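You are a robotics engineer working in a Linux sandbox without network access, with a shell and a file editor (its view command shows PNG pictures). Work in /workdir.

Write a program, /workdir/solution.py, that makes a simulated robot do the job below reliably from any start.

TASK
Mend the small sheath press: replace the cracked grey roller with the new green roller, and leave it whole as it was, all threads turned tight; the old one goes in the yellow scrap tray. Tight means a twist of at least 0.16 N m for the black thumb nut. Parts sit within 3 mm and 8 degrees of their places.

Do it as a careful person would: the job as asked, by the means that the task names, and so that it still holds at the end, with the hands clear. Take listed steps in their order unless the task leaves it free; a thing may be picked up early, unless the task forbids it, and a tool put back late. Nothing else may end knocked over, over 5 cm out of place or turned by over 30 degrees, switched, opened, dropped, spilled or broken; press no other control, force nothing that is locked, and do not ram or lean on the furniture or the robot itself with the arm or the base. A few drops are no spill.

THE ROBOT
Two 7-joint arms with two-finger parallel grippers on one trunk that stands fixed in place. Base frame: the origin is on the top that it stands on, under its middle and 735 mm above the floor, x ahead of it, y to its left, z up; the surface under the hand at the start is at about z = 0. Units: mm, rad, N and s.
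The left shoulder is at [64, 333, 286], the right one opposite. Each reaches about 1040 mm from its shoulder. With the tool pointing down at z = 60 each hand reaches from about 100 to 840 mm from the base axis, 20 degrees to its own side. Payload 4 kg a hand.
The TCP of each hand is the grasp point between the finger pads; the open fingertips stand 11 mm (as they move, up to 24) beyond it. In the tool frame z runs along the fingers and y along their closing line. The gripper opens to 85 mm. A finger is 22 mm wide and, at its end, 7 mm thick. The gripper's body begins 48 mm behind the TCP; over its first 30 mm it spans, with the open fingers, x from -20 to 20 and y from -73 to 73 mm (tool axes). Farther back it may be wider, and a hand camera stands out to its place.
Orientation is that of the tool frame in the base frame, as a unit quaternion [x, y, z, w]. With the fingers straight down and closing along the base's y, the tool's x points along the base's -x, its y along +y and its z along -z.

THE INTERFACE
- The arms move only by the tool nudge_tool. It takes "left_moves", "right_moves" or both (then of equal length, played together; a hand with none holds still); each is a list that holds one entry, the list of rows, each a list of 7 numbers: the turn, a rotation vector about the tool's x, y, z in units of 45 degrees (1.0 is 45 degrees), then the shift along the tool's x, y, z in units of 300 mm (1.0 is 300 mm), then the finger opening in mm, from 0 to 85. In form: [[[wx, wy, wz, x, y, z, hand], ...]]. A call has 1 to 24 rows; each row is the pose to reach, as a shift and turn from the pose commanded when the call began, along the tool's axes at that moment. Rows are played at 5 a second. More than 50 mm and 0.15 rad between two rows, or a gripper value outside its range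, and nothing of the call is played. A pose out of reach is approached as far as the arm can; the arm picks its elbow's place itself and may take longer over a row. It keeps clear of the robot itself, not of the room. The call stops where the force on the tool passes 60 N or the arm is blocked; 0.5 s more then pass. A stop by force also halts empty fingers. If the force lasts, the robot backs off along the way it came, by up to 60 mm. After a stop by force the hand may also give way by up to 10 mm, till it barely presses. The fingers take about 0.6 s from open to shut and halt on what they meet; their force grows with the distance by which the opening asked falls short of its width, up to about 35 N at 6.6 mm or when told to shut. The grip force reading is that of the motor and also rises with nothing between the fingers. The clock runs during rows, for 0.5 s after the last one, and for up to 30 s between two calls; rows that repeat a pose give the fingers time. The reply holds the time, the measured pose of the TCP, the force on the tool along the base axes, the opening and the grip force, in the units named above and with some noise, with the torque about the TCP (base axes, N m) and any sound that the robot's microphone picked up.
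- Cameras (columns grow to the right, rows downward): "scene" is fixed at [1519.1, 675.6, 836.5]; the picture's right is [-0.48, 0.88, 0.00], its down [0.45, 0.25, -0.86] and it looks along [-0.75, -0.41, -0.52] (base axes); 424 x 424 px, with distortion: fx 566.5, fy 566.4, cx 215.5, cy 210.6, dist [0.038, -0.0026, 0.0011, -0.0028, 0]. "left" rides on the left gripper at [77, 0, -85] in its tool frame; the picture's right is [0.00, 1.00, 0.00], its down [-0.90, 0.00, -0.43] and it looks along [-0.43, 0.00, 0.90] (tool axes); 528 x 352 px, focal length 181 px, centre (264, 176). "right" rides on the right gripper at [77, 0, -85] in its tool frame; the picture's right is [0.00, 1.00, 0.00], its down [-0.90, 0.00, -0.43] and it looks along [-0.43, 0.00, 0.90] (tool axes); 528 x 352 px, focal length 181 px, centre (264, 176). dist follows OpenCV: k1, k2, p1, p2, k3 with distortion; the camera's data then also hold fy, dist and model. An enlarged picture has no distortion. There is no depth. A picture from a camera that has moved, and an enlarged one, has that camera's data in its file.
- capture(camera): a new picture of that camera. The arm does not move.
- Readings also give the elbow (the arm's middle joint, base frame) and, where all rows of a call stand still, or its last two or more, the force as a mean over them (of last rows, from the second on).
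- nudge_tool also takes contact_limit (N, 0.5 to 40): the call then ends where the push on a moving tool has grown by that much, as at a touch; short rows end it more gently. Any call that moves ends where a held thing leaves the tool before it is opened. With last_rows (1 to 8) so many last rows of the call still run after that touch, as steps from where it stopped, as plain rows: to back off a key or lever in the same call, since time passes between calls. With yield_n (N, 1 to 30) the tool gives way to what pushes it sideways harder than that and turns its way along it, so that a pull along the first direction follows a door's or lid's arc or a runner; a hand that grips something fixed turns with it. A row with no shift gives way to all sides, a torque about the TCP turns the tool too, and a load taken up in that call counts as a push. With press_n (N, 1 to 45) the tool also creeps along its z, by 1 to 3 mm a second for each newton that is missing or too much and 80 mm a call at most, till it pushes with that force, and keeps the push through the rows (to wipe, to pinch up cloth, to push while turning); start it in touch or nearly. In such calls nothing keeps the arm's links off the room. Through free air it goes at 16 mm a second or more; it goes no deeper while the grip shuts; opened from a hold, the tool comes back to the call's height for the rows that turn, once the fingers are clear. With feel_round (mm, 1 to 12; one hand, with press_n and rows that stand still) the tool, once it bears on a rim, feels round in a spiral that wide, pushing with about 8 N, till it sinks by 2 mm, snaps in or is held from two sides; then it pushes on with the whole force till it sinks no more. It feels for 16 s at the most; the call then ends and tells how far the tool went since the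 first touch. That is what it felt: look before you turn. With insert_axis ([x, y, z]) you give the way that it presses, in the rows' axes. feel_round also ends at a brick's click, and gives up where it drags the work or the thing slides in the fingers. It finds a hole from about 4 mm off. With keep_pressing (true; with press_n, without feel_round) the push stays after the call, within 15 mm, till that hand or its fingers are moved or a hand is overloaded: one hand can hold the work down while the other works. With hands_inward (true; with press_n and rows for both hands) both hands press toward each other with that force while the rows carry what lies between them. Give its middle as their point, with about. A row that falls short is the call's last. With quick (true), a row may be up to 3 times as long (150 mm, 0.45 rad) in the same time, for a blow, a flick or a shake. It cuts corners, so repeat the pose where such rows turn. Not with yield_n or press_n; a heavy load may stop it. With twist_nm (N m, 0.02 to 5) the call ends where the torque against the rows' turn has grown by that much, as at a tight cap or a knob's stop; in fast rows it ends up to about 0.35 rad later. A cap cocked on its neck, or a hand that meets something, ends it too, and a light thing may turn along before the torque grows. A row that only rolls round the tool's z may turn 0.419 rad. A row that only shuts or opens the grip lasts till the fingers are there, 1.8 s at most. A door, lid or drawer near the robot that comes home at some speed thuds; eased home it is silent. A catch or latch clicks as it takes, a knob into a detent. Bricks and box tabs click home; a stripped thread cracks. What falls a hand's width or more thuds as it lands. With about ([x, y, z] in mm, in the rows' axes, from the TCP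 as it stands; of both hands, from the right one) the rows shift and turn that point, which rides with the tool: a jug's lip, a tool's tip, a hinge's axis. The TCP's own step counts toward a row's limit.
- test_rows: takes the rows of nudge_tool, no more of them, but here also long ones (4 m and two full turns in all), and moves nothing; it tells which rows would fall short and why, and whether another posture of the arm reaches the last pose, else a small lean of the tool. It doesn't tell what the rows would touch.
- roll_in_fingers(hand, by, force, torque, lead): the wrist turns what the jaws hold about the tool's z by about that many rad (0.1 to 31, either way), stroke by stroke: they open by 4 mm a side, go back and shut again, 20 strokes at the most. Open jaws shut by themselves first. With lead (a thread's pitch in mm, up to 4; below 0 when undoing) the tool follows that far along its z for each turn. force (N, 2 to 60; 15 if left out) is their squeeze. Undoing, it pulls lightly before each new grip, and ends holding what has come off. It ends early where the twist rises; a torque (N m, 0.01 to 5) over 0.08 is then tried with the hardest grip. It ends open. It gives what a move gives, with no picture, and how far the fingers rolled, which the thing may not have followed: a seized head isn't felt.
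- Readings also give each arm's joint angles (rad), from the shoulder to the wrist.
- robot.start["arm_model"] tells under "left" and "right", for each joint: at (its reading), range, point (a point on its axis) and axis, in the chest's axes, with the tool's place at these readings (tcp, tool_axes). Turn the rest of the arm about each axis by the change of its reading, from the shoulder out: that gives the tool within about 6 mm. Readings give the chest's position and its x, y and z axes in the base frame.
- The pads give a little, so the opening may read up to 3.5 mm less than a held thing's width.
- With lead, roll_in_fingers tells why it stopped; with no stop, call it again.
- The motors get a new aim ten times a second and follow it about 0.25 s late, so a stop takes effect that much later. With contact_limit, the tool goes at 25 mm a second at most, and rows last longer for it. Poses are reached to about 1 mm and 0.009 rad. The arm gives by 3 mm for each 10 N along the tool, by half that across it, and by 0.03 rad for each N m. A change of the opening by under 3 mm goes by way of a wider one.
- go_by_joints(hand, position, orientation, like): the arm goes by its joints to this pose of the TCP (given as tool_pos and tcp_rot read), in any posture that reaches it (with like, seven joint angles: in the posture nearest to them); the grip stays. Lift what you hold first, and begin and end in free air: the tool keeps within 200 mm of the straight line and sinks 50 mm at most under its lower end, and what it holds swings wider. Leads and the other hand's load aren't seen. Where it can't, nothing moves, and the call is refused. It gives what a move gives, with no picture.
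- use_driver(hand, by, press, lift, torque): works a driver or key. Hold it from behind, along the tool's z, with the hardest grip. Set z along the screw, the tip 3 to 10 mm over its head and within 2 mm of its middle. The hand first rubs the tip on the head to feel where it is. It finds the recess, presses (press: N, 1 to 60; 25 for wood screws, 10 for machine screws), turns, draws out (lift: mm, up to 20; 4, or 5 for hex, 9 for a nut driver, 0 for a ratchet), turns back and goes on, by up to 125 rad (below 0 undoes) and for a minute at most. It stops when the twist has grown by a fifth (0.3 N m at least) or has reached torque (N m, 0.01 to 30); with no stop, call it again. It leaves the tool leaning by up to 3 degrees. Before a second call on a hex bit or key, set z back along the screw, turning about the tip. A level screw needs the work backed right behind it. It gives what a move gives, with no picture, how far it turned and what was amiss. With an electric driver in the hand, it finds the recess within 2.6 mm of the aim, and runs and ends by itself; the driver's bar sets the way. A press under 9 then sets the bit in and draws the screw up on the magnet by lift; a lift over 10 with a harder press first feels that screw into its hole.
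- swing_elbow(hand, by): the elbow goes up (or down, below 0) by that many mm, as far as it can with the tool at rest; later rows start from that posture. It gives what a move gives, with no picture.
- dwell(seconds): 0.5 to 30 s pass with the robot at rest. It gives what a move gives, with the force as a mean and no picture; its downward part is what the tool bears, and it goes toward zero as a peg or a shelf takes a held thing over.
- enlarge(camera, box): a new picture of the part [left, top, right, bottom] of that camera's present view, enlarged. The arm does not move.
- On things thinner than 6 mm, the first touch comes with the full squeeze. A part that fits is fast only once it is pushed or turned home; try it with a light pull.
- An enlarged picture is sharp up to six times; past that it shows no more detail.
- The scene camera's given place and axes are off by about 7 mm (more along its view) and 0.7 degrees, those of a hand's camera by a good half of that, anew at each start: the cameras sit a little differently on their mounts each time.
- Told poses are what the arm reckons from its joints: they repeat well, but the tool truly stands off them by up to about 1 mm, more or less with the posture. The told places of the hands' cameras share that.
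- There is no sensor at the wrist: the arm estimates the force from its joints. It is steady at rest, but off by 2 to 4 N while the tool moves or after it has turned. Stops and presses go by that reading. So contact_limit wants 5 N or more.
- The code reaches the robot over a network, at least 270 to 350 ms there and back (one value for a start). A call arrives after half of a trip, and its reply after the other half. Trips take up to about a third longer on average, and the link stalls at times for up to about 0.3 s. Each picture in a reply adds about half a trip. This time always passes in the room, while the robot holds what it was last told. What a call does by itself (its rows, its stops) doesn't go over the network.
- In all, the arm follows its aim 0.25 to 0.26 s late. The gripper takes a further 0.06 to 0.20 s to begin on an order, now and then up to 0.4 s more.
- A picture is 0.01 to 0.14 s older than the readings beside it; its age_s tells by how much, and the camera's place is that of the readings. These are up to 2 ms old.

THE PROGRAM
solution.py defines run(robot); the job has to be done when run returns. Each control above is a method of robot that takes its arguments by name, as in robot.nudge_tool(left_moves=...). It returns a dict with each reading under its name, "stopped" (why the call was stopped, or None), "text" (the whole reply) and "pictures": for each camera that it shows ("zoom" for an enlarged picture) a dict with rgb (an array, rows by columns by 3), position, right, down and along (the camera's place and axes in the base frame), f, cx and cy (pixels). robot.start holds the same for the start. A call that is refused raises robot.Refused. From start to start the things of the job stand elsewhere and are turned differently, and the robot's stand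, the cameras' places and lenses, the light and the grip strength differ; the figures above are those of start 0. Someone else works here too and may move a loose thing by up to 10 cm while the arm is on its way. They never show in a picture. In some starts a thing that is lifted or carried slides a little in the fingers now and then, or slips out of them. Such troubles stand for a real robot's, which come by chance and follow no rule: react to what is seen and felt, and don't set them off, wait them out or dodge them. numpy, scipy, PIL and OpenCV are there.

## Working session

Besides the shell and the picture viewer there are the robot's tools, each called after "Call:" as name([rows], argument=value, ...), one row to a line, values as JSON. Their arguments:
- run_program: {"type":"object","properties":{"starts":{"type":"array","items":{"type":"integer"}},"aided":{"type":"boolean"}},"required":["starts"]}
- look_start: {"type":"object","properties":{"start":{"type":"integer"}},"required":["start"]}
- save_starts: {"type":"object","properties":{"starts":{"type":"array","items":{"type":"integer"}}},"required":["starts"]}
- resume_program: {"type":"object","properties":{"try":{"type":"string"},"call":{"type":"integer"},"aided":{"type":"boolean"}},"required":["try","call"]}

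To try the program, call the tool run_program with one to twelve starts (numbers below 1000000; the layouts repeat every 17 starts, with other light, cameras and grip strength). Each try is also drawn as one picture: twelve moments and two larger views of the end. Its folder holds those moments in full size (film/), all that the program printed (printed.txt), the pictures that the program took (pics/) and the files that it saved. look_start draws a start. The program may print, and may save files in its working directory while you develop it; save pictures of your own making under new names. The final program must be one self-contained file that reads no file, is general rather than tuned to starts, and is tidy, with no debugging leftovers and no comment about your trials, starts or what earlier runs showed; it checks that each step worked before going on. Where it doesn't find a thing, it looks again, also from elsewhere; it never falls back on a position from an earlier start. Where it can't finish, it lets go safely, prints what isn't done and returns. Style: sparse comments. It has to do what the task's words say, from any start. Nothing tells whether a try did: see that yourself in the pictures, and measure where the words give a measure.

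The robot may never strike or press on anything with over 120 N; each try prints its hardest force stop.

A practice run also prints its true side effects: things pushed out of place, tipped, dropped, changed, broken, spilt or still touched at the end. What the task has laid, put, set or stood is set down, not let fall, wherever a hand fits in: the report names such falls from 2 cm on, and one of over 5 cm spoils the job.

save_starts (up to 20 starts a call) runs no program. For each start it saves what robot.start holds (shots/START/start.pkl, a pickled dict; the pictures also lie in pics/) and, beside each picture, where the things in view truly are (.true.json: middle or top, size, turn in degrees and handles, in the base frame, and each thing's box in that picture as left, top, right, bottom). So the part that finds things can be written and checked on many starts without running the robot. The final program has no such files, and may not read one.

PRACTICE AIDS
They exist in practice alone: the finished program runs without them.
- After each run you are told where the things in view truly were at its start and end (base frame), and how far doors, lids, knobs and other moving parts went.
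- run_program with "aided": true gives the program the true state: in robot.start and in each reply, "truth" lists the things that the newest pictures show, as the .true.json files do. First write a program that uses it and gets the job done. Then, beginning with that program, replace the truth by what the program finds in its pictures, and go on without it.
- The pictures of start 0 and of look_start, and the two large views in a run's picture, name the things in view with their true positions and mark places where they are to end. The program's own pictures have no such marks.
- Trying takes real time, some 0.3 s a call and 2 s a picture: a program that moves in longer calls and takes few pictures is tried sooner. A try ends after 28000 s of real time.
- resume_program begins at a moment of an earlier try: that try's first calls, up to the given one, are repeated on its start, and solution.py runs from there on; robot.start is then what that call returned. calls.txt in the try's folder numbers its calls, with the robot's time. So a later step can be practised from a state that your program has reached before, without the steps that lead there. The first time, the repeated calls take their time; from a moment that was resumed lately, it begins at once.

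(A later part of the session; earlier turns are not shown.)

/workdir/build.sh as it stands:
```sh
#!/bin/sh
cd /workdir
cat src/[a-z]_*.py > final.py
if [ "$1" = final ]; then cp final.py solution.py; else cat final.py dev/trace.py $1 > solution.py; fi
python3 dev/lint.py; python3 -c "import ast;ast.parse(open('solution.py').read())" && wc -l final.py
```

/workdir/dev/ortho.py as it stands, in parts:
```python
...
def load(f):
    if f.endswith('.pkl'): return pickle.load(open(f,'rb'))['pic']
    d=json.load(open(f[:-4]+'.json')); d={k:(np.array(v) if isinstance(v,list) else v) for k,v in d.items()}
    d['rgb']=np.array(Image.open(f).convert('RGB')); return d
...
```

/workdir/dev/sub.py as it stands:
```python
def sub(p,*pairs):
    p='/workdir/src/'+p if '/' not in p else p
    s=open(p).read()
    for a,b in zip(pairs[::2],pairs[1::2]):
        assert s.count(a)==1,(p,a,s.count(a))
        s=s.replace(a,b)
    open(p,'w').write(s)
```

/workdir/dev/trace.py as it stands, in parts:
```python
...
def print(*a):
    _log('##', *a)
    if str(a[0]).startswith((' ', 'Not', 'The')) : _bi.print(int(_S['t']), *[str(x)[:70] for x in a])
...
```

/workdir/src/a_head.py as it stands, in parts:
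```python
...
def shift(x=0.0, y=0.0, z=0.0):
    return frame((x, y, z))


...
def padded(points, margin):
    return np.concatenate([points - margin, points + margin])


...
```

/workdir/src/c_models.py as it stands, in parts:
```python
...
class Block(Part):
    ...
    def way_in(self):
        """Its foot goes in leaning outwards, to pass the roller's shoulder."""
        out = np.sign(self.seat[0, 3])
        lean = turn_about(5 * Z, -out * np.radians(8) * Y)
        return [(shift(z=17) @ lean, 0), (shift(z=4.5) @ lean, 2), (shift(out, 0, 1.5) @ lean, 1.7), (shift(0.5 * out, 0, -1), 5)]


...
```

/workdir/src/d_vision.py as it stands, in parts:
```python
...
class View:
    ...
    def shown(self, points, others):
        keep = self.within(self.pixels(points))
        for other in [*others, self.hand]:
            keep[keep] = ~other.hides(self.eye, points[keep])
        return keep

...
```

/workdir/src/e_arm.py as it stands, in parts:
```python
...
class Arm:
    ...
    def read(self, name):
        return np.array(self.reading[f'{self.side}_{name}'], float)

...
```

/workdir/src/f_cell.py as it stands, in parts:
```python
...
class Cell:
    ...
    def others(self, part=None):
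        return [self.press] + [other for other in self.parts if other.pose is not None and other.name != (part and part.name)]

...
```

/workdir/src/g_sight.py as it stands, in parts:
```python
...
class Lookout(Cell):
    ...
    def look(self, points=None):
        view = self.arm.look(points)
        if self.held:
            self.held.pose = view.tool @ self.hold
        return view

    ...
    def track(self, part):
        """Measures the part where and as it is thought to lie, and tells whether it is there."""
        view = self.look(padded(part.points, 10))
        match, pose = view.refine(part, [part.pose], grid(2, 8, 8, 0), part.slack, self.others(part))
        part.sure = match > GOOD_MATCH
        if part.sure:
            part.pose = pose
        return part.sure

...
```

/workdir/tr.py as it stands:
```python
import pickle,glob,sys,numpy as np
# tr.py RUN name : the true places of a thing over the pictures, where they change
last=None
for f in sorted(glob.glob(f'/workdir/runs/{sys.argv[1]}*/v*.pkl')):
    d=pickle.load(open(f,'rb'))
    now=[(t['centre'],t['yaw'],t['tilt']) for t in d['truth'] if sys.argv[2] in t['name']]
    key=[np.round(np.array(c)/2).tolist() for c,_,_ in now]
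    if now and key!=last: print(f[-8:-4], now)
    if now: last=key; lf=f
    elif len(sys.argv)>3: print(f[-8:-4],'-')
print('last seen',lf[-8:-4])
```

```bash
cd /workdir; W=150 ./lg 021_start7 1462 1500 | head -40;  W=150 ./lg 021_start7 1565 1606 | grep -E 'cl|hold|seat'; python3 tr.py 021_start7 green | head
```

```text
 1463.3 216 nudge 8 [662.5 176.8 217.7 0. 2.3 0.6] F [-1.8, 1.0, 1.6] w 48.4 
 1463.3 track 217 far block 0.91 [655.8 177.9 119.4 0.2 12. 0.5] true [661.0, 178.0, 140.0] -180.0 tilt 12 (12) err [-0.8 -0.2 0.1]
 1465.2 218 nudge 1 [661.9 177. 192.1 0. 2.2 0.5] F [-2.0, -1.2, -0.7] w 48.4 
 1467.9 219 nudge 9 {'cl': 10} [660.3 177.3 156.7 0. 2.3 0.6] F [-0.4, 0.4, 0.0] w 48.4 
 1469.9 220 nudge 1 [660.5 177.5 157.2 0. 2.3 0.5] F [0.0, -0.2, 0.5] w 32.0 
 1472.0 221 nudge 6 {'cl': 12} [660.7 177.3 184.3 0. 2.3 0.5] F [-0.6, 1.6, -0.3] w 32.0 
 1472.0 hold 222 far block 0.92 [-3.1 0.1 -37.5 -0.2 8.8 0.2] true [661.0, 177.0, 167.0] -180.0 tilt 12 (11) err [-0.7 0.5 0.1]
 1474.3 223 nudge 3 [649. 177.3 182.2 0.1 -16.8 -0.] F [2.9, 1.4, -0.5] w 32.0 
 1474.3 hold 224 far block 0.92 [-3.3 0.1 -37.7 -0.1 8.9 0.1] true [655.0, 177.0, 167.0] -180.0 tilt 7 (8) err [-0.1 0.4 -0.4]
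 1474.3 seat 225 [0.6 0.1 0.]
 1476.7 226 nudge 1 [650.3 178.2 183.2 0.1 -16.8 -0.] F [0.7, 0.1, -1.2] w 32.0 
 1477.7 227 nudge 1 [650.2 178.1 179. -0.4 -16.7 0.1] F [-0.8, 1.0, -0.4] w 32.0 
 1478.8 228 nudge 1 [650.3 178.2 175.3 0.3 -17.1 -0.4] F [0.0, 1.1, 1.2] w 32.0 
 1479.8 229 nudge 1 [650.5 178.6 170.5 0.1 -16.7 -0.] F [0.3, 1.7, 1.2] w 32.0 
 1481.5 230 nudge 4 {'cl': 9} [651.4 178.1 162.5 -0.5 -16.8 -0.] F [-1.9, 0.7, 2.4] w 32.0 
 1483.3 231 nudge 5 {'cl': 12} [650.3 178.2 179.8 -0.3 -16.8 -0.1] F [1.3, -0.5, 0.3] w 32.0 
 1484.4 232 nudge 1 [650.2 178.3 183.5 -0.4 -16.8 0.1] F [0.9, -0.1, -2.1] w 32.0 
 1484.4 hold 233 far block 0.91 [-3.3 0.1 -37.9 -0.2 8.8 0.2] true [656.0, 178.0, 168.0] 180.0 tilt 7 (8) err [-0.5 -0.1 -0.4]
 1484.4 seat 234 [0.5 0.2 0.1]
 1486.8 235 nudge 1 [651.5 178.8 183.8 0.3 -17.1 -0.4] F [0.0, -0.3, -0.5] w 32.0 
 1487.9 236 nudge 1 [651.9 178.1 178.8 0.2 -16.7 -0.] F [0.2, -0.5, -0.9] w 32.0 
 1488.9 237 nudge 1 [650.5 178.1 175.7 -0.4 -16.8 0.1] F [0.0, 0.2, -0.1] w 32.0 
 1490.0 238 nudge 1 [651.6 179.1 170.4 0.3 -16.5 -0.7] F [0.9, -0.4, 0.5] w 32.0 
 1491.6 239 nudge 4 {'cl': 9} [651.9 178.6 162.5 0.3 -17.1 -0.4] F [-2.9, -0.7, 3.7] w 32.0 
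 1493.5 240 nudge 5 {'cl': 12} [651.9 178.4 180.7 0.2 -16.9 -0.] F [2.2, 0.4, -1.4] w 32.0 
 1494.6 241 nudge 1 [650.3 177.7 184. 0.2 -16.8 -0.] F [2.0, 0.0, -0.6] w 32.0 
 1494.6 hold 242 far block 0.92 [-3.4 0.1 -38. -0.2 8.7 0.5] true [656.0, 178.0, 168.0] -180.0 tilt 7 (8) err [-0.9 -0.1 -0.3]
 1494.6 seat 243 [0.2 0.3 0.1]
 1497.0 244 nudge 1 [649.5 178.8 183.9 0.3 -17.1 -0.5] F [-0.5, 1.1, -1.2] w 32.0 
 1498.1 245 nudge 1 [648.3 179.3 179.3 -0.1 -16.7 -0.9] F [0.9, -0.2, -0.9] w 32.0 
 1499.2 246 nudge 1 [649.2 178.4 175.9 0.2 -16.4 -0.4] F [-0.1, 0.0, -1.2] w 32.0 
 1567.7 292 nudge 8 {'cl': 12} [527.6 327.3 84.6 -0.5 -0.2 0.1] F [-0.8, 1.6, -2.0] w 32.0 
 1567.7 hold 293 far block 0.94 [-1. -0. -39.1 -0.1 -0.3 0.] true [528.0, 328.0, 67.0] 180.0 tilt 0 (1) err [-1.1 -0.8 -0.1]
 1572.0 hold 295 far block 0.93 [-1.1 -0. -39.3 0. -0.6 -0.] true [655.0, 179.0, 168.0] -180.0 tilt 8 (8) err [-0.8 -0.4 -1.1]
 1572.0 seat 296 [0.6 0.4 0.1]
 1579.5 301 nudge 5 {'cl': 9} [654.8 178.3 164.1 -0.1 -7.6 0.2] F [-0.6, -0.3, 1.3] w 32.0 
 1581.5 302 nudge 5 {'cl': 12} [654.6 178.7 182.4 -0.2 -7.6 0.1] F [-0.5, -1.3, -0.8] w 32.0 
 1582.6 hold 304 far block 0.93 [-1.1 -0. -39.3 0. -0.6 0.] true [656.0, 178.0, 169.0] -180.0 tilt 7 (8) err [-1.3 -0. -1.]
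 1582.6 seat 305 [0.5 0.1 0.]
 1589.9 310 nudge 4 {'cl': 9} [656. 178.1 164.2 -0.1 -7.2 -0.1] F [-1.7, -0.4, 3.9] w 32.0 
 1591.9 311 nudge 5 {'cl': 12} [655.6 178.2 182.7 -0.1 -7.2 -0.3] F [-0.1, 1.0, -1.6] w 32.0 
 1593.0 hold 313 far block 0.93 [-1.1 -0. -39.3 0.1 -0.6 -0.] true [657.0, 177.0, 168.0] -180.0 tilt 7 (8) err [-1.7 0.4 -0.4]
 1593.0 seat 314 [0.7 0.2 -0.]
 1600.2 319 nudge 4 {'cl': 9} [653.8 178.5 160.7 -0.1 -7.2 -0.2] F [0.3, -0.6, -1.4] w 32.0 
 1601.5 320 nudge 2 {'cl': 9} [654.4 178.8 157.5 -0.1 -7.1 -0.3] F [-0.3, -1.4, -1.6] w 32.0 
 1602.8 321 nudge 2 {'cl': 9} [658.8 178.2 156.6 -0.1 0.8 -0.3] F [-3.6, 1.9, -0.7] w 32.0 
0003 [([580.0, 179.0, 108.0], 0.0, 9)]
0224 [([581.0, 178.0, 108.0], 0.0, 6)]
0225 [([581.0, 179.0, 108.0], 0.0, 8)]
0233 [([581.0, 178.0, 108.0], 0.0, 10)]
0242 [([581.0, 179.0, 108.0], 0.0, 9)]
0262 [([581.0, 178.0, 108.0], 0.0, 10)]
0271 [([581.0, 179.0, 108.0], 0.0, 12)]
0313 [([581.0, 178.0, 108.0], 0.0, 11)]
0430 [([581.0, 179.0, 108.0], 0.0, 9)]
0666 [([579.0, 178.0, 108.0], 0.0, 12)]
```

```bash
cd /workdir; grep -a -E '^ *[0-9.]+ +(230|239|301|310|319) nudge' runs/021_start7/log.txt | cut -c1-600; grep -a -c 'CONTACT' runs/021_start7/log.txt;  grep -a -m3 'CONTACT' runs/021_start7/log.txt | cut -c1-500; W=150 ./lg 019_start9 828 850
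```

```text
 1481.5   230 nudge 4 {'contact_limit': 9} [651.4 178.1 162.5  -0.5 -16.8  -0. ] F [-1.9, 0.7, 2.4] w 32.0 q [ 0.1 -0.3  0.4  0.8 -0.5] 
 1491.6   239 nudge 4 {'contact_limit': 9} [651.9 178.6 162.5   0.3 -17.1  -0.4] F [-2.9, -0.7, 3.7] w 32.0 q [ 0.1 -0.3  0.4  0.8 -0.5] 
 1579.5   301 nudge 5 {'contact_limit': 9} [654.8 178.3 164.1  -0.1  -7.6   0.2] F [-0.6, -0.3, 1.3] w 32.0 q [ 0.1 -0.3  0.3  1.1 -0.4] 
 1589.9   310 nudge 4 {'contact_limit': 9} [656.  178.1 164.2  -0.1  -7.2  -0.1] F [-1.7, -0.4, 3.9] w 32.0 q [ 0.1 -0.3  0.2  1.1 -0.4] 
 1600.2   319 nudge 4 {'contact_limit': 9} [653.8 178.5 160.7  -0.1  -7.2  -0.2] F [0.3, -0.6, -1.4] w 32.0 q [ 0.1 -0.3  0.2  1.1 -0.4] 
9
 1514.4   258 nudge 4 {'contact_limit': 9} [650.4 180.  167.2   0.1 -17.2  -0. ] F [0.2, -1.3, -2.7] w 32.0 q [ 0.1 -0.2  0.3  0.8 -0.5] CONTACT
 1516.0   259 nudge 3 {'contact_limit': 9} [650.8 179.9 167.2   0.3 -16.9  -0.2] F [-0.3, -0.8, 0.6] w 32.0 q [ 0.1 -0.2  0.3  0.8 -0.5] CONTACT
 1526.6   268 nudge 5 {'contact_limit': 9} [650.5 176.8 167.5  -0.  -17.1  -0.7] F [-0.5, 2.7, -1.2] w 32.0 q [ 0.1 -0.2  0.3  0.8 -0.5] CONTACT
 829.2 244 nudge 10 [654. 178.4 183.8 0.1 -7.5 -0.4] F [0.1, 1.2, -0.9] w 31.8 
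 829.2 hold 245 far block 0.92 [-0.6 0.1 -39.3 0. -0.6 0.2] true [656.0, 178.0, 167.0] -180.0 tilt 8 (8) err [0.3 0.6 -0.5]
 829.2 seat 246 [0.3 -0.1 0.1]
 831.4 247 nudge 1 [654.5 178.9 185. 0.1 -7.6 -0.4] F [1.2, 1.8, -0.8] w 31.8 
 832.5 248 nudge 1 [655.2 179.7 180.9 -0.3 -7.5 0.] F [1.0, 2.7, 0.5] w 31.8 
 833.5 249 nudge 1 [654.7 179.4 177.1 0.2 -7. -0.2] F [0.3, 0.9, 0.6] w 31.8 
 834.5 250 nudge 1 [654.6 179.5 172.8 -0.3 -7.3 0.] F [2.6, 1.9, 0.4] w 31.8 
 836.3 251 nudge 5 {'cl': 9} [654.9 179.1 163.6 0.3 -7.6 -0.5] F [-3.8, 0.5, 4.1] w 31.8 
 838.2 252 nudge 5 {'cl': 12} [655. 179.4 182.3 0.3 -7.6 -0.5] F [1.5, 1.8, -0.7] w 31.8 
 839.3 253 nudge 1 [654.6 179.5 185.2 0.3 -7.6 -0.5] F [0.9, 0.6, 0.6] w 31.8 
 839.3 hold 254 far block 0.92 [-0.6 0.1 -39.3 -0. -0.7 0.3] true [657.0, 178.0, 168.0] -180.0 tilt 8 (8) err [-1. 1.3 -0.5]
 839.3 seat 255 [-0. -0. -0.]
 841.7 256 nudge 1 [655.7 179.3 184.5 0.3 -7.5 -0.4] F [0.2, 0.2, -2.0] w 31.8 
 842.8 257 nudge 1 [656.1 179.2 181.1 -0.1 -7.5 -0.2] F [1.1, -0.3, -1.9] w 31.8 
 843.8 258 nudge 1 [654.8 179.6 177.4 0. -7.5 -0.2] F [1.0, 0.1, 0.0] w 31.8 
 844.8 259 nudge 1 [656.6 180. 172.5 0. -7. -0.5] F [-0.5, 0.2, -1.4] w 31.8 
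 846.6 260 nudge 5 {'cl': 9} [655.4 179.8 163.9 0. -7.5 -0.1] F [0.3, -0.3, 4.0] w 31.8 
 848.4 261 nudge 5 {'cl': 12} [655.5 179.5 181.4 0. -7.5 -0.2] F [0.0, 0.3, -2.4] w 31.8 
 849.5 262 nudge 1 [653.8 178.9 185.2 -0.1 -7.5 -0.2] F [-0.3, -0.1, -0.8] w 31.8 
 849.5 hold 263 far block 0.92 [-0.5 0.1 -39.2 -0. -0.7 0.2] true [656.0, 178.0, 168.0] 180.0 tilt 7 (8) err [-0.5 0.8 -0.8]
 849.5 seat 264 [0.2 -0. 0.]
```

```bash
cd /workdir; cat > /tmp/e.py <<'E'
exec(open('dev/sub.py').read())
sub('g_sight.py',
"""        view = self.look(padded(part.points, 10))
        match, pose""",
"""        view = self.look(padded(part.points, 10))
        if view.shown(part.points, self.others(part)).mean() < 0.3:
            return part.sure
        match, pose""")
sub('c_models.py',
"""        \"\"\"Its foot goes in leaning outwards, to pass the roller's shoulder.\"\"\"
""",
"""        \"\"\"It comes down leaning, hooks its lower flange round the post, and so gets its foot past the roller's shoulder.\"\"\"
""",
"""        return [(shift(z=17) @ lean, 0), (shift(z=4.5) @ lean, 2), (shift(out, 0, 1.5) @ lean, 1.7), (shift(0.5 * out, 0, -1), 5)]
""",
"""        steps = ((-1.5, 17, 0), (-1.5, 4.5, 4.5), (1.5, 4, 3), (1, 1.5, 1.7))
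        return [(shift(x * out, 0, z) @ lean, stuck) for x, z, stuck in steps] + [(shift(0.5 * out, 0, -1), 5)]
""")
E
python3 /tmp/e.py; ./build.sh
```

```text
1641 final.py
```

Call:
run_program(starts=[2,4,8,10,11,12,13,14,15,16], aided=true)

```text
start 2: the program ran to its end; ended at 1627 s after 476 calls; force stops 0; side effects: none; picture: runs/022_start2/film.png
truly, at the start (base frame, mm): green roller middle [953.0, 132.0, 32.0], turned -179.0 degrees; brass bearing block middle [658.0, 178.0, 139.0], turned -180.0 degrees; brass bearing block middle [502.0, 178.0, 139.0], turned 180.0 degrees; red rubber spring middle [502.0, 179.0, 154.0], turned 180.0 degrees; top bar middle [580.0, 179.0, 169.0], turned 180.0 degrees; black thumb nut middle [695.0, 179.0, 182.0], turned -180.0 degrees; black thumb nut middle [465.0, 179.0, 182.0], turned -180.0 degrees; cracked grey roller middle [580.0, 178.0, 108.0], turned -180.0 degrees; mangle scrap top [265.0, 169.0, 16.0], turned -180.0 degrees; small sheath press crank middle [567.0, 178.0, 66.0], turned to 9.1 degrees (shut 0.0, open 360.0); small sheath press middle [580.0, 191.0, 98.0], turned -180.0 degrees; sheath press leaflet middle [741.0, -106.0, 133.0], turned 173.0 degrees; yellow scrap tray middle [265.0, 168.0, 27.0], turned -180.0 degrees; repair work board middle [565.0, 211.0, 17.0], turned -180.0 degrees
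truly, at the end (base frame, mm): green roller middle [580.0, 179.0, 108.0], turned 180.0 degrees; brass bearing block middle [658.0, 177.0, 138.0], turned 180.0 degrees; red rubber spring middle [658.0, 176.0, 153.0], turned 116.0 degrees; brass bearing block middle [502.0, 178.0, 138.0], turned 180.0 degrees; red rubber spring middle [502.0, 176.0, 153.0], turned -162.0 degrees; top bar middle [580.0, 178.0, 168.0], turned -180.0 degrees; black thumb nut middle [695.0, 178.0, 182.0], turned 144.0 degrees; black thumb nut middle [465.0, 179.0, 182.0], turned 43.0 degrees; cracked grey roller middle [265.0, 168.0, 36.0], turned 90.0 degrees; mangle scrap top [265.0, 168.0, 16.0], turned -180.0 degrees; yellow scrap tray middle [265.0, 168.0, 27.0], turned -180.0 degrees; small sheath press crank middle [567.0, 177.0, 69.0], turned to 132.9 degrees (shut 0.0, open 360.0); small sheath press middle [580.0, 191.0, 98.0], turned 180.0 degrees; repair work board middle [565.0, 211.0, 17.0], turned 180.0 degrees
truly, parts that move: small sheath press crank turns from 0 (shut) to 360 (open) degrees: 9.1 at the start, 9.1 to 368.1 on the way, 132.9 at the end
1627 The press is mended.

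start 4: the program ran to its end; ended at 1859 s after 584 calls; force stops 0; side effects: none; picture: runs/022_start4/film.png
truly, at the start (base frame, mm): green roller middle [928.0, 157.0, 32.0], turned 126.0 degrees; brass bearing block middle [658.0, 179.0, 138.0], turned -180.0 degrees; red rubber spring middle [657.0, 180.0, 153.0], turned -180.0 degrees; brass bearing block middle [502.0, 179.0, 138.0], turned -180.0 degrees; red rubber spring middle [502.0, 180.0, 153.0], turned -180.0 degrees; top bar middle [580.0, 179.0, 168.0], turned 180.0 degrees; black thumb nut middle [695.0, 179.0, 182.0], turned -180.0 degrees; black thumb nut middle [465.0, 179.0, 182.0], turned -180.0 degrees; cracked grey roller middle [580.0, 178.0, 108.0], turned -180.0 degrees; mangle scrap top [265.0, 169.0, 16.0], turned 180.0 degrees; sheath press leaflet middle [696.0, -119.0, 133.0], turned 173.0 degrees; small sheath press crank middle [567.0, 178.0, 66.0], turned to 16.8 degrees (shut 0.0, open 360.0); small sheath press middle [580.0, 191.0, 98.0], turned -180.0 degrees
truly, at the end (base frame, mm): green roller middle [580.0, 179.0, 108.0], turned 180.0 degrees; brass bearing block middle [658.0, 180.0, 138.0], turned 180.0 degrees; red rubber spring middle [658.0, 181.0, 153.0], turned -179.0 degrees; brass bearing block middle [503.0, 180.0, 138.0], turned 180.0 degrees; red rubber spring middle [503.0, 181.0, 153.0], turned -150.0 degrees; top bar middle [580.0, 179.0, 168.0], turned -180.0 degrees; black thumb nut middle [695.0, 179.0, 182.0], turned 141.0 degrees; black thumb nut middle [465.0, 179.0, 182.0], turned 39.0 degrees; cracked grey roller middle [264.0, 162.0, 36.0], turned -90.0 degrees; mangle scrap top [265.0, 168.0, 16.0], turned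 180.0 degrees; yellow scrap tray middle [265.0, 168.0, 27.0], turned 180.0 degrees; small sheath press crank middle [567.0, 180.0, 69.0], turned to 602.1 degrees (shut 0.0, open 360.0); small sheath press middle [580.0, 191.0, 98.0], turned 180.0 degrees; repair work board middle [565.0, 211.0, 17.0], turned 180.0 degrees
truly, parts that move: small sheath press crank turns from 0 (shut) to 360 (open) degrees: 16.8 at the start, 16.8 to 602.1 on the way, 602.1 at the end
1859 The press is mended.

start 8: the program ran to its end; ended at 1825 s after 548 calls; force stops 0; side effects: none; picture: runs/022_start8/film.png
truly, at the start (base frame, mm): green roller middle [900.0, 227.0, 32.0], turned -143.0 degrees; brass bearing block middle [658.0, 178.0, 138.0], turned 180.0 degrees; red rubber spring middle [658.0, 177.0, 153.0], turned 180.0 degrees; brass bearing block middle [502.0, 178.0, 138.0], turned -180.0 degrees; red rubber spring middle [502.0, 178.0, 153.0], turned 180.0 degrees; top bar middle [580.0, 178.0, 168.0], turned 180.0 degrees; black thumb nut middle [695.0, 179.0, 182.0], turned -180.0 degrees; black thumb nut middle [465.0, 179.0, 182.0], turned -180.0 degrees; cracked grey roller middle [580.0, 179.0, 108.0], turned 180.0 degrees; mangle scrap top [265.0, 169.0, 16.0], turned -180.0 degrees; sheath press leaflet middle [701.0, -100.0, 133.0], turned 176.0 degrees; small sheath press crank middle [567.0, 178.0, 66.0], turned to 0.7 degrees (shut 0.0, open 360.0); small sheath press middle [580.0, 191.0, 98.0], turned -180.0 degrees; yellow scrap tray middle [265.0, 168.0, 27.0], turned -180.0 degrees
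truly, at the end (base frame, mm): green roller middle [580.0, 178.0, 108.0], turned 180.0 degrees; brass bearing block middle [658.0, 179.0, 138.0], turned 180.0 degrees; red rubber spring middle [658.0, 181.0, 153.0], turned 164.0 degrees; brass bearing block middle [502.0, 180.0, 138.0], turned 180.0 degrees; red rubber spring middle [502.0, 181.0, 153.0], turned -162.0 degrees; top bar middle [580.0, 179.0, 168.0], turned 180.0 degrees; black thumb nut middle [695.0, 178.0, 182.0], turned 138.0 degrees; black thumb nut middle [465.0, 178.0, 182.0], turned 41.0 degrees; cracked grey roller middle [265.0, 162.0, 36.0], turned -90.0 degrees; mangle scrap top [265.0, 168.0, 16.0], turned 180.0 degrees; yellow scrap tray middle [265.0, 168.0, 27.0], turned 180.0 degrees; small sheath press crank middle [567.0, 177.0, 67.0], turned to -304.1 degrees (shut 0.0, open 360.0); small sheath press middle [580.0, 191.0, 98.0], turned 180.0 degrees; repair work board middle [565.0, 211.0, 17.0], turned 180.0 degrees
truly, parts that move: small sheath press crank turns from 0 (shut) to 360 (open) degrees: 0.7 at the start, -435.3 to 0.7 on the way, -304.1 at the end
1824 The press is mended.

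start 10: the program ran to its end; ended at 1702 s after 490 calls; force stops 0; side effects: none; picture: runs/022_start10/film.png
truly, at the start (base frame, mm): green roller middle [803.0, 185.0, 32.0], turned -21.0 degrees; brass bearing block middle [658.0, 179.0, 138.0], turned 180.0 degrees; red rubber spring middle [658.0, 180.0, 153.0], turned 180.0 degrees; brass bearing block middle [502.0, 179.0, 138.0], turned 180.0 degrees; red rubber spring middle [502.0, 180.0, 153.0], turned 180.0 degrees; top bar middle [580.0, 179.0, 168.0], turned -180.0 degrees; black thumb nut middle [695.0, 179.0, 182.0], turned -180.0 degrees; black thumb nut middle [465.0, 179.0, 182.0], turned -180.0 degrees; cracked grey roller middle [580.0, 178.0, 108.0], turned 180.0 degrees; mangle scrap top [265.0, 169.0, 16.0], turned 180.0 degrees; yellow scrap tray middle [265.0, 168.0, 27.0], turned 180.0 degrees
truly, at the end (base frame, mm): green roller middle [579.0, 179.0, 108.0], turned 0.0 degrees; brass bearing block middle [657.0, 177.0, 138.0], turned 180.0 degrees; red rubber spring middle [658.0, 176.0, 153.0], turned -105.0 degrees; brass bearing block middle [502.0, 177.0, 138.0], turned 180.0 degrees; red rubber spring middle [501.0, 176.0, 153.0], turned 128.0 degrees; top bar middle [579.0, 178.0, 168.0], turned 180.0 degrees; black thumb nut middle [695.0, 178.0, 182.0], turned 139.0 degrees; black thumb nut middle [465.0, 179.0, 182.0], turned 45.0 degrees; cracked grey roller middle [266.0, 169.0, 36.0], turned -90.0 degrees; mangle scrap top [265.0, 168.0, 16.0], turned 180.0 degrees; yellow scrap tray middle [265.0, 168.0, 27.0], turned 180.0 degrees; small sheath press crank middle [566.0, 177.0, 70.0], turned to 146.3 degrees (shut 0.0, open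 360.0); small sheath press middle [580.0, 191.0, 98.0], turned 180.0 degrees; repair work board middle [565.0, 211.0, 17.0], turned 180.0 degrees
truly, parts that move: small sheath press crank turns from 0 (shut) to 360 (open) degrees: 16.4 at the start, 16.4 to 392.2 on the way, 146.3 at the end
817   the top bar has slipped out
1702 The press is mended.

start 11: the program ran to its end; ended at 1612 s after 468 calls; force stops 0; side effects: none; picture: runs/022_start11/film.png
truly, at the start (base frame, mm): green roller middle [809.0, 142.0, 32.0], turned -168.0 degrees; brass bearing block middle [658.0, 178.0, 138.0], turned 180.0 degrees; red rubber spring middle [657.0, 177.0, 153.0], turned 180.0 degrees; brass bearing block middle [502.0, 178.0, 138.0], turned -180.0 degrees; red rubber spring middle [503.0, 177.0, 153.0], turned -180.0 degrees; top bar middle [580.0, 178.0, 168.0], turned 180.0 degrees; black thumb nut middle [695.0, 179.0, 182.0], turned -180.0 degrees; black thumb nut middle [465.0, 179.0, 182.0], turned -180.0 degrees; cracked grey roller middle [580.0, 179.0, 108.0], turned 180.0 degrees; mangle scrap top [265.0, 169.0, 16.0], turned -180.0 degrees; sheath press leaflet middle [703.0, -102.0, 133.0], turned -172.0 degrees; small sheath press crank middle [567.0, 179.0, 66.0], turned to -1.3 degrees (shut 0.0, open 360.0); small sheath press middle [580.0, 191.0, 98.0], turned -180.0 degrees
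truly, at the end (base frame, mm): green roller middle [580.0, 179.0, 108.0], turned 180.0 degrees; brass bearing block middle [657.0, 177.0, 138.0], turned 180.0 degrees; red rubber spring middle [657.0, 176.0, 153.0], turned -153.0 degrees; brass bearing block middle [502.0, 177.0, 138.0], turned 180.0 degrees; red rubber spring middle [501.0, 176.0, 153.0], turned 165.0 degrees; top bar middle [580.0, 178.0, 168.0], turned 180.0 degrees; black thumb nut middle [695.0, 179.0, 182.0], turned 140.0 degrees; black thumb nut middle [465.0, 179.0, 182.0], turned 36.0 degrees; cracked grey roller middle [266.0, 170.0, 36.0], turned -90.0 degrees; mangle scrap top [265.0, 169.0, 16.0], turned 180.0 degrees; yellow scrap tray middle [265.0, 169.0, 27.0], turned 180.0 degrees; small sheath press crank middle [566.0, 178.0, 70.0], turned to -565.5 degrees (shut 0.0, open 360.0); small sheath press middle [580.0, 191.0, 98.0], turned 180.0 degrees; repair work board middle [565.0, 211.0, 17.0], turned 180.0 degrees
truly, parts that move: small sheath press crank turns from 0 (shut) to 360 (open) degrees: -1.3 at the start, -565.5 to -1.3 on the way, -565.5 at the end
1611 The press is mended.

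start 12: the program ran to its end; ended at 1516 s after 441 calls; force stops 0; side effects: none; picture: runs/022_start12/film.png
truly, at the start (base frame, mm): green roller middle [836.0, 189.0, 32.0], turned -158.0 degrees; brass bearing block middle [658.0, 179.0, 138.0], turned 180.0 degrees; red rubber spring middle [658.0, 180.0, 153.0], turned -180.0 degrees; brass bearing block middle [502.0, 179.0, 138.0], turned 180.0 degrees; red rubber spring middle [502.0, 179.0, 153.0], turned 180.0 degrees; top bar middle [579.0, 179.0, 168.0], turned -180.0 degrees; black thumb nut middle [695.0, 179.0, 182.0], turned -180.0 degrees; black thumb nut middle [465.0, 179.0, 182.0], turned -180.0 degrees; cracked grey roller middle [580.0, 178.0, 108.0], turned 180.0 degrees; mangle scrap top [265.0, 169.0, 16.0], turned 180.0 degrees; sheath press leaflet middle [663.0, -133.0, 133.0], turned -168.0 degrees; small sheath press crank middle [567.0, 178.0, 66.0], turned to 17.0 degrees (shut 0.0, open 360.0); small sheath press middle [580.0, 191.0, 98.0], turned -180.0 degrees
truly, at the end (base frame, mm): green roller middle [580.0, 178.0, 108.0], turned 180.0 degrees; brass bearing block middle [658.0, 179.0, 138.0], turned -180.0 degrees; red rubber spring middle [658.0, 181.0, 153.0], turned 151.0 degrees; brass bearing block middle [502.0, 179.0, 138.0], turned 180.0 degrees; red rubber spring middle [502.0, 181.0, 153.0], turned -162.0 degrees; top bar middle [580.0, 179.0, 168.0], turned 180.0 degrees; black thumb nut middle [695.0, 179.0, 182.0], turned 140.0 degrees; black thumb nut middle [465.0, 179.0, 182.0], turned 36.0 degrees; cracked grey roller middle [265.0, 168.0, 36.0], turned 90.0 degrees; mangle scrap top [265.0, 168.0, 16.0], turned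 180.0 degrees; yellow scrap tray middle [265.0, 168.0, 27.0], turned 180.0 degrees; small sheath press crank middle [567.0, 180.0, 69.0], turned to 613.3 degrees (shut 0.0, open 360.0); small sheath press middle [580.0, 191.0, 98.0], turned 180.0 degrees; repair work board middle [565.0, 211.0, 17.0], turned 180.0 degrees; sheath press leaflet middle [663.0, -133.0, 133.0], turned -168.0 degrees
truly, parts that move: small sheath press crank turns from 0 (shut) to 360 (open) degrees: 17 at the start, 17 to 613.3 on the way, 613.3 at the end
1515 The press is mended.

start 13: the program ran to its end; ended at 1567 s after 455 calls; force stops 0; side effects: none; picture: runs/022_start13/film.png
truly, at the start (base frame, mm): green roller middle [850.0, 195.0, 32.0], turned -4.0 degrees; brass bearing block middle [658.0, 179.0, 139.0], turned -180.0 degrees; red rubber spring middle [658.0, 179.0, 154.0], turned -180.0 degrees; brass bearing block middle [502.0, 179.0, 139.0], turned -180.0 degrees; red rubber spring middle [502.0, 179.0, 153.0], turned -180.0 degrees; top bar middle [579.0, 179.0, 169.0], turned -180.0 degrees; black thumb nut middle [695.0, 179.0, 182.0], turned -180.0 degrees; black thumb nut middle [465.0, 179.0, 182.0], turned -180.0 degrees; cracked grey roller middle [580.0, 178.0, 108.0], turned -180.0 degrees; mangle scrap top [265.0, 169.0, 16.0], turned -180.0 degrees; sheath press leaflet middle [603.0, -153.0, 133.0], turned -165.0 degrees; small sheath press crank middle [567.0, 178.0, 66.0], turned to 11.3 degrees (shut 0.0, open 360.0); small sheath press middle [580.0, 191.0, 98.0], turned -180.0 degrees; yellow scrap tray middle [265.0, 168.0, 27.0], turned -180.0 degrees
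truly, at the end (base frame, mm): green roller middle [580.0, 179.0, 108.0], turned 0.0 degrees; brass bearing block middle [658.0, 178.0, 138.0], turned -180.0 degrees; red rubber spring middle [658.0, 177.0, 153.0], turned -162.0 degrees; brass bearing block middle [502.0, 178.0, 138.0], turned -180.0 degrees; red rubber spring middle [502.0, 176.0, 153.0], turned -169.0 degrees; top bar middle [580.0, 178.0, 169.0], turned 180.0 degrees; black thumb nut middle [695.0, 179.0, 182.0], turned 143.0 degrees; black thumb nut middle [465.0, 179.0, 182.0], turned 41.0 degrees; cracked grey roller middle [265.0, 168.0, 36.0], turned -90.0 degrees; mangle scrap top [265.0, 168.0, 16.0], turned -180.0 degrees; yellow scrap tray middle [265.0, 168.0, 27.0], turned -180.0 degrees; sheath press leaflet middle [603.0, -153.0, 133.0], turned -165.0 degrees; small sheath press crank middle [566.0, 179.0, 70.0], turned to 193.9 degrees (shut 0.0, open 360.0); small sheath press middle [580.0, 191.0, 98.0], turned 180.0 degrees; repair work board middle [565.0, 211.0, 17.0], turned 180.0 degrees
truly, parts that move: small sheath press crank turns from 0 (shut) to 360 (open) degrees: 11.3 at the start, 11.3 to 394.9 on the way, 193.9 at the end
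1567 The press is mended.

start 14: the program ran to its end; ended at 1581 s after 460 calls; force stops 0; side effects: none; picture: runs/022_start14/film.png
truly, at the start (base frame, mm): green roller middle [945.0, 182.0, 32.0], turned -78.0 degrees; brass bearing block middle [658.0, 179.0, 139.0], turned -180.0 degrees; red rubber spring middle [658.0, 179.0, 154.0], turned 180.0 degrees; brass bearing block middle [502.0, 179.0, 139.0], turned -180.0 degrees; red rubber spring middle [502.0, 179.0, 154.0], turned 180.0 degrees; top bar middle [580.0, 179.0, 169.0], turned -180.0 degrees; black thumb nut middle [695.0, 179.0, 182.0], turned -180.0 degrees; black thumb nut middle [465.0, 179.0, 182.0], turned -180.0 degrees; cracked grey roller middle [580.0, 178.0, 108.0], turned -180.0 degrees; mangle scrap top [265.0, 169.0, 16.0], turned -180.0 degrees; sheath press leaflet middle [607.0, -112.0, 133.0], turned 171.0 degrees; yellow scrap tray middle [265.0, 168.0, 27.0], turned -180.0 degrees
truly, at the end (base frame, mm): green roller middle [580.0, 178.0, 108.0], turned 0.0 degrees; brass bearing block middle [658.0, 180.0, 138.0], turned -180.0 degrees; red rubber spring middle [659.0, 181.0, 153.0], turned -129.0 degrees; brass bearing block middle [503.0, 180.0, 138.0], turned -180.0 degrees; red rubber spring middle [503.0, 181.0, 153.0], turned -162.0 degrees; top bar middle [580.0, 179.0, 168.0], turned 180.0 degrees; black thumb nut middle [695.0, 179.0, 182.0], turned 138.0 degrees; black thumb nut middle [465.0, 179.0, 182.0], turned 40.0 degrees; cracked grey roller middle [266.0, 168.0, 36.0], turned 90.0 degrees; mangle scrap top [265.0, 168.0, 16.0], turned 180.0 degrees; yellow scrap tray middle [265.0, 168.0, 27.0], turned 180.0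 degrees; small sheath press crank middle [567.0, 180.0, 69.0], turned to 584.6 degrees (shut 0.0, open 360.0); small sheath press middle [580.0, 191.0, 98.0], turned -180.0 degrees; repair work board middle [565.0, 211.0, 17.0], turned 180.0 degrees
truly, parts that move: small sheath press crank turns from 0 (shut) to 360 (open) degrees: 8.7 at the start, 8.7 to 584.6 on the way, 584.6 at the end
1581 The press is mended.

start 15: the program ran to its end; ended at 1621 s after 470 calls; force stops 0; side effects: none; picture: runs/022_start15/film.png
truly, at the start (base frame, mm): green roller middle [904.0, 155.0, 32.0], turned -56.0 degrees; brass bearing block middle [658.0, 179.0, 138.0], turned -180.0 degrees; red rubber spring middle [658.0, 180.0, 153.0], turned 180.0 degrees; brass bearing block middle [502.0, 179.0, 138.0], turned 180.0 degrees; red rubber spring middle [502.0, 180.0, 153.0], turned -180.0 degrees; top bar middle [580.0, 179.0, 168.0], turned -180.0 degrees; black thumb nut middle [695.0, 179.0, 182.0], turned -180.0 degrees; black thumb nut middle [465.0, 179.0, 182.0], turned -180.0 degrees; cracked grey roller middle [580.0, 178.0, 108.0], turned -180.0 degrees; mangle scrap top [265.0, 169.0, 16.0], turned 180.0 degrees; small sheath press crank middle [567.0, 178.0, 66.0], turned to 16.6 degrees (shut 0.0, open 360.0); yellow scrap tray middle [265.0, 168.0, 27.0], turned 180.0 degrees; small sheath press middle [580.0, 191.0, 98.0], turned -180.0 degrees; sheath press leaflet middle [699.0, -129.0, 133.0], turned 168.0 degrees
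truly, at the end (base frame, mm): green roller middle [580.0, 178.0, 108.0], turned 0.0 degrees; brass bearing block middle [658.0, 180.0, 138.0], turned 180.0 degrees; red rubber spring middle [658.0, 181.0, 153.0], turned 139.0 degrees; brass bearing block middle [502.0, 180.0, 138.0], turned 180.0 degrees; red rubber spring middle [502.0, 181.0, 153.0], turned -126.0 degrees; top bar middle [580.0, 179.0, 168.0], turned 180.0 degrees; black thumb nut middle [695.0, 179.0, 182.0], turned 143.0 degrees; black thumb nut middle [465.0, 179.0, 182.0], turned 44.0 degrees; cracked grey roller middle [265.0, 168.0, 36.0], turned 90.0 degrees; mangle scrap top [265.0, 168.0, 16.0], turned -180.0 degrees; yellow scrap tray middle [265.0, 168.0, 27.0], turned -180.0 degrees; small sheath press crank middle [566.0, 180.0, 69.0], turned to 604.9 degrees (shut 0.0, open 360.0); small sheath press middle [580.0, 191.0, 98.0], turned 180.0 degrees; repair work board middle [565.0, 211.0, 17.0], turned 180.0 degrees
truly, parts that move: small sheath press crank turns from 0 (shut) to 360 (open) degrees: 16.6 at the start, 16.6 to 604.9 on the way, 604.9 at the end
1620 The press is mended.

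start 16: the program ran to its end; ended at 1776 s after 578 calls; force stops 0; side effects: none; picture: runs/022_start16/film.png
truly, at the start (base frame, mm): green roller middle [909.0, 139.0, 32.0], turned 110.0 degrees; brass bearing block middle [658.0, 179.0, 139.0], turned 180.0 degrees; red rubber spring middle [658.0, 179.0, 154.0], turned -180.0 degrees; brass bearing block middle [502.0, 179.0, 138.0], turned -180.0 degrees; red rubber spring middle [502.0, 179.0, 153.0], turned -180.0 degrees; top bar middle [580.0, 179.0, 168.0], turned 180.0 degrees; black thumb nut middle [695.0, 179.0, 182.0], turned -180.0 degrees; black thumb nut middle [465.0, 179.0, 182.0], turned -180.0 degrees; cracked grey roller middle [580.0, 178.0, 108.0], turned 180.0 degrees; mangle scrap top [265.0, 169.0, 16.0], turned 180.0 degrees; sheath press leaflet middle [671.0, -117.0, 133.0], turned 170.0 degrees; small sheath press crank middle [567.0, 178.0, 66.0], turned to 12.6 degrees (shut 0.0, open 360.0); small sheath press middle [580.0, 191.0, 98.0], turned -180.0 degrees
truly, at the end (base frame, mm): green roller middle [580.0, 179.0, 108.0], turned 180.0 degrees; brass bearing block middle [658.0, 177.0, 138.0], turned -180.0 degrees; red rubber spring middle [658.0, 176.0, 153.0], turned -167.0 degrees; brass bearing block middle [503.0, 177.0, 138.0], turned 180.0 degrees; red rubber spring middle [503.0, 176.0, 153.0], turned -154.0 degrees; top bar middle [580.0, 178.0, 168.0], turned -180.0 degrees; black thumb nut middle [695.0, 178.0, 182.0], turned 142.0 degrees; black thumb nut middle [465.0, 178.0, 182.0], turned 41.0 degrees; cracked grey roller middle [265.0, 162.0, 36.0], turned -90.0 degrees; mangle scrap top [265.0, 168.0, 16.0], turned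 180.0 degrees; yellow scrap tray middle [265.0, 168.0, 27.0], turned 180.0 degrees; small sheath press crank middle [567.0, 180.0, 67.0], turned to 319.3 degrees (shut 0.0, open 360.0); small sheath press middle [580.0, 191.0, 98.0], turned 180.0 degrees; repair work board middle [565.0, 211.0, 17.0], turned 180.0 degrees
truly, parts that move: small sheath press crank turns from 0 (shut) to 360 (open) degrees: 12.6 at the start, 12.6 to 419.7 on the way, 319.3 at the end
910   the top bar does not go in
1775 The press is mended.
```

```bash
cd /workdir; cat > /tmp/t.py <<'E'
import pickle,glob,numpy as np,collections
C=collections.Counter()
for r in sorted(glob.glob('/workdir/runs/022_*/')):
    fs=sorted(glob.glob(r+'v*.pkl')); seq=[]
    for f in fs:
        d=pickle.load(open(f,'rb')); T=d['truth']
        B=[t for t in T if 'brass' in t['name']]; S=[t for t in T if 'spring' in t['name']]
        for b in B:
            for s in S:
                dd=np.subtract(s['centre'],b['centre'])
                if np.abs(dd[:2]).max()<8 and b['tilt']==0 and b['centre'][2]<40: C[tuple(np.abs(dd[:2]).astype(int))]+=1
        if len(B)==2 and len(S)==2 and all(abs(b['centre'][2]-139)<2 for b in B):
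            nuts=sum(abs(t['centre'][2]-182)<1 for t in T if 'nut' in t['name'])
            o=sorted(range(2),key=lambda i:B[i]['centre'][0]); B=[B[i] for i in o]; S=sorted(S,key=lambda s:s['centre'][0])
            k=f"n{nuts}:{int(B[0]['centre'][1])%10}{int(B[1]['centre'][1])%10}/{int(S[0]['centre'][1])%10}{int(S[1]['centre'][1])%10}/t{B[0]['tilt']}{B[1]['tilt']}"
            if not seq or seq[-1][1]!=k: seq.append((int(f[-8:-4]),k))
    print(r[18:],' '.join(f'{a} {k}' for a,k in seq[:3]),'...',' '.join(f'{a} {k}' for a,k in seq[-5:]))
print(C)
E
python3 /tmp/t.py; grep -a -c straightening runs/022_*/log.txt
```

```text
start10/ 5 n2:99/00/t33 46 n1:99/00/t22 69 n0:99/00/t22 ... 341 n0:88/67/t22 366 n0:87/66/t22 382 n0:77/66/t44 412 n1:77/66/t33 437 n2:77/66/t33
start11/ 5 n2:88/77/t33 46 n1:78/77/t22 69 n0:88/77/t11 ... 323 n0:88/77/t22 364 n0:77/56/t44 390 n0:77/66/t33 415 n1:77/66/t33 428 n2:77/66/t33
start12/ 5 n2:99/90/t33 46 n1:00/11/t22 69 n0:90/10/t22 ... 295 n0:00/22/t44 320 n0:00/11/t44 364 n0:00/11/t33 388 n1:09/11/t32 401 n2:99/11/t33
start13/ 5 n2:99/99/t22 50 n1:99/10/t22 73 n0:00/11/t23 ... 336 n0:78/66/t33 352 n0:87/66/t33 379 n0:88/66/t33 403 n1:77/66/t44 416 n2:88/67/t32
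start14/ 5 n2:99/99/t21 46 n1:99/01/t22 69 n0:99/10/t22 ... 342 n0:90/11/t33 358 n0:00/22/t44 383 n0:00/11/t33 407 n1:00/11/t33 420 n2:00/11/t33
start15/ 5 n2:99/00/t33 46 n1:99/00/t22 69 n0:99/00/t22 ... 351 n0:09/11/t33 367 n0:00/11/t44 394 n0:00/11/t33 418 n1:00/11/t33 431 n2:00/11/t33
start16/ 5 n2:99/99/t22 50 n1:99/01/t22 73 n0:99/10/t22 ... 435 n0:99/99/t013 479 n0:98/98/t00 501 n0:77/66/t33 525 n1:77/66/t33 538 n2:77/66/t44
start2/ 14 n2:88/99/t22 242 n0:08/28/t613 244 n0:00/21/t511 ... 296 n0:77/55/t66 358 n0:77/66/t44 381 n0:77/66/t43 400 n0:77/66/t44 437 n2:87/66/t22
start4/ 5 n2:99/00/t33 46 n1:99/00/t11 69 n0:99/11/t22 ... 425 n0:90/01/t22 450 n1:00/11/t33 463 n2:00/11/t33 514 n2:90/11/t33 532 n2:00/11/t33
start8/ 5 n2:88/87/t32 50 n1:88/67/t22 73 n0:88/67/t22 ... 428 n1:89/89/t111 448 n1:89/80/t11 471 n2:99/11/t33 496 n2:09/11/t33 509 n2:09/11/t44
Counter({(np.int64(0), np.int64(0)): 240, (np.int64(1), np.int64(0)): 132, (np.int64(0), np.int64(1)): 73, (np.int64(1), np.int64(1)): 47})
runs/022_start10/log.txt:2
runs/022_start11/log.txt:2
runs/022_start12/log.txt:0
runs/022_start13/log.txt:1
runs/022_start14/log.txt:2
runs/022_start15/log.txt:2
runs/022_start16/log.txt:2
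runs/022_start2/log.txt:2
runs/022_start4/log.txt:4
runs/022_start8/log.txt:5
```

```bash
cd /workdir; grep -a -A8 'tightening the near' runs/022_start12/log.txt | grep -a roll_ | cut -c1-900; grep -a -E '##' runs/022_start8/log.txt | grep -v looking | awk '$1>630' | tr -s ' ' | tr '\n' ';'; echo; grep -a -E '##' runs/022_start16/log.txt | grep -v looking | awk '$1>630' | tr -s ' '| tr '\n' ';'; echo;  grep -a -E '##' runs/022_start4/log.txt | grep -v looking | awk '$1>630' | tr -s ' '| tr '\n' ';'
```

```text
 1369.4   382 roll_ 0 {'by': 16.0, 'lead': 1.25, 'torque': 0.3} [465.2 178.5 201.7 -96.5   0.    0. ] F [1.0, -0.7, -0.5] w 45.2 q [ 0.1 -0.4  0.2  1.   1.2] the twist at the wrist rose to the torque asked for fingers rolled: 1.274 strokes: 3 stopped: the twist at the wrist rose to the torque asked for
 650.2 ## scrapping the grey roller; 684.0 ## fitting the green roller; 759.2 ## fitting the near block; 798.6 ## straightening the near block; 824.0 ## fitting the far block; 863.0 ## straightening the far block; 888.7 ## fitting the top bar; 966.5 ## straightening the near block; 1006.9 ## fitting the near nut; 1061.9 ## fitting the far nut; 1107.1 ## running down the near nut; 1333.8 ## straightening the far block; 1385.2 ## straightening the far block; 1425.4 ## running down the far nut; 1664.3 ## tightening the near nut; 1697.1 ## tightening the far nut; 1824.8 ## The press is mended.;
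 641.4 ## scrapping the grey roller; 671.7 ## fitting the green roller; 746.4 ## fitting the near block; 786.1 ## fitting the far block; 825.1 ## fitting the top bar; 910.1 ## the top bar does not go in; 933.0 ## fitting the top bar; 1013.3 ## fitting the near nut; 1056.3 ## fitting the far nut; 1101.5 ## running down the near nut; 1297.2 ## straightening the far block; 1347.0 ## straightening the far block; 1388.6 ## running down the far nut; 1596.6 ## tightening the near nut; 1632.6 ## tightening the far nut; 1775.6 ## The press is mended.;
 639.8 ## scrapping the grey roller; 673.2 ## fitting the green roller; 717.3 ## fitting the near block; 757.3 ## straightening the near block; 783.9 ## fitting the far block; 823.9 ## fitting the top bar; 911.4 ## straightening the near block; 950.8 ## straightening the far block; 993.7 ## fitting the near nut; 1042.5 ## fitting the far nut; 1090.7 ## running down the near nut; 1279.7 ## running down the far nut; 1460.8 ## tightening the near nut; 1504.7 ## tightening the far nut; 1657.1 ## straightening the near block; 1695.8 ## tightening the near nut; 1731.1 ## tightening the far nut; 1859.1 ## The press is mended.;
```

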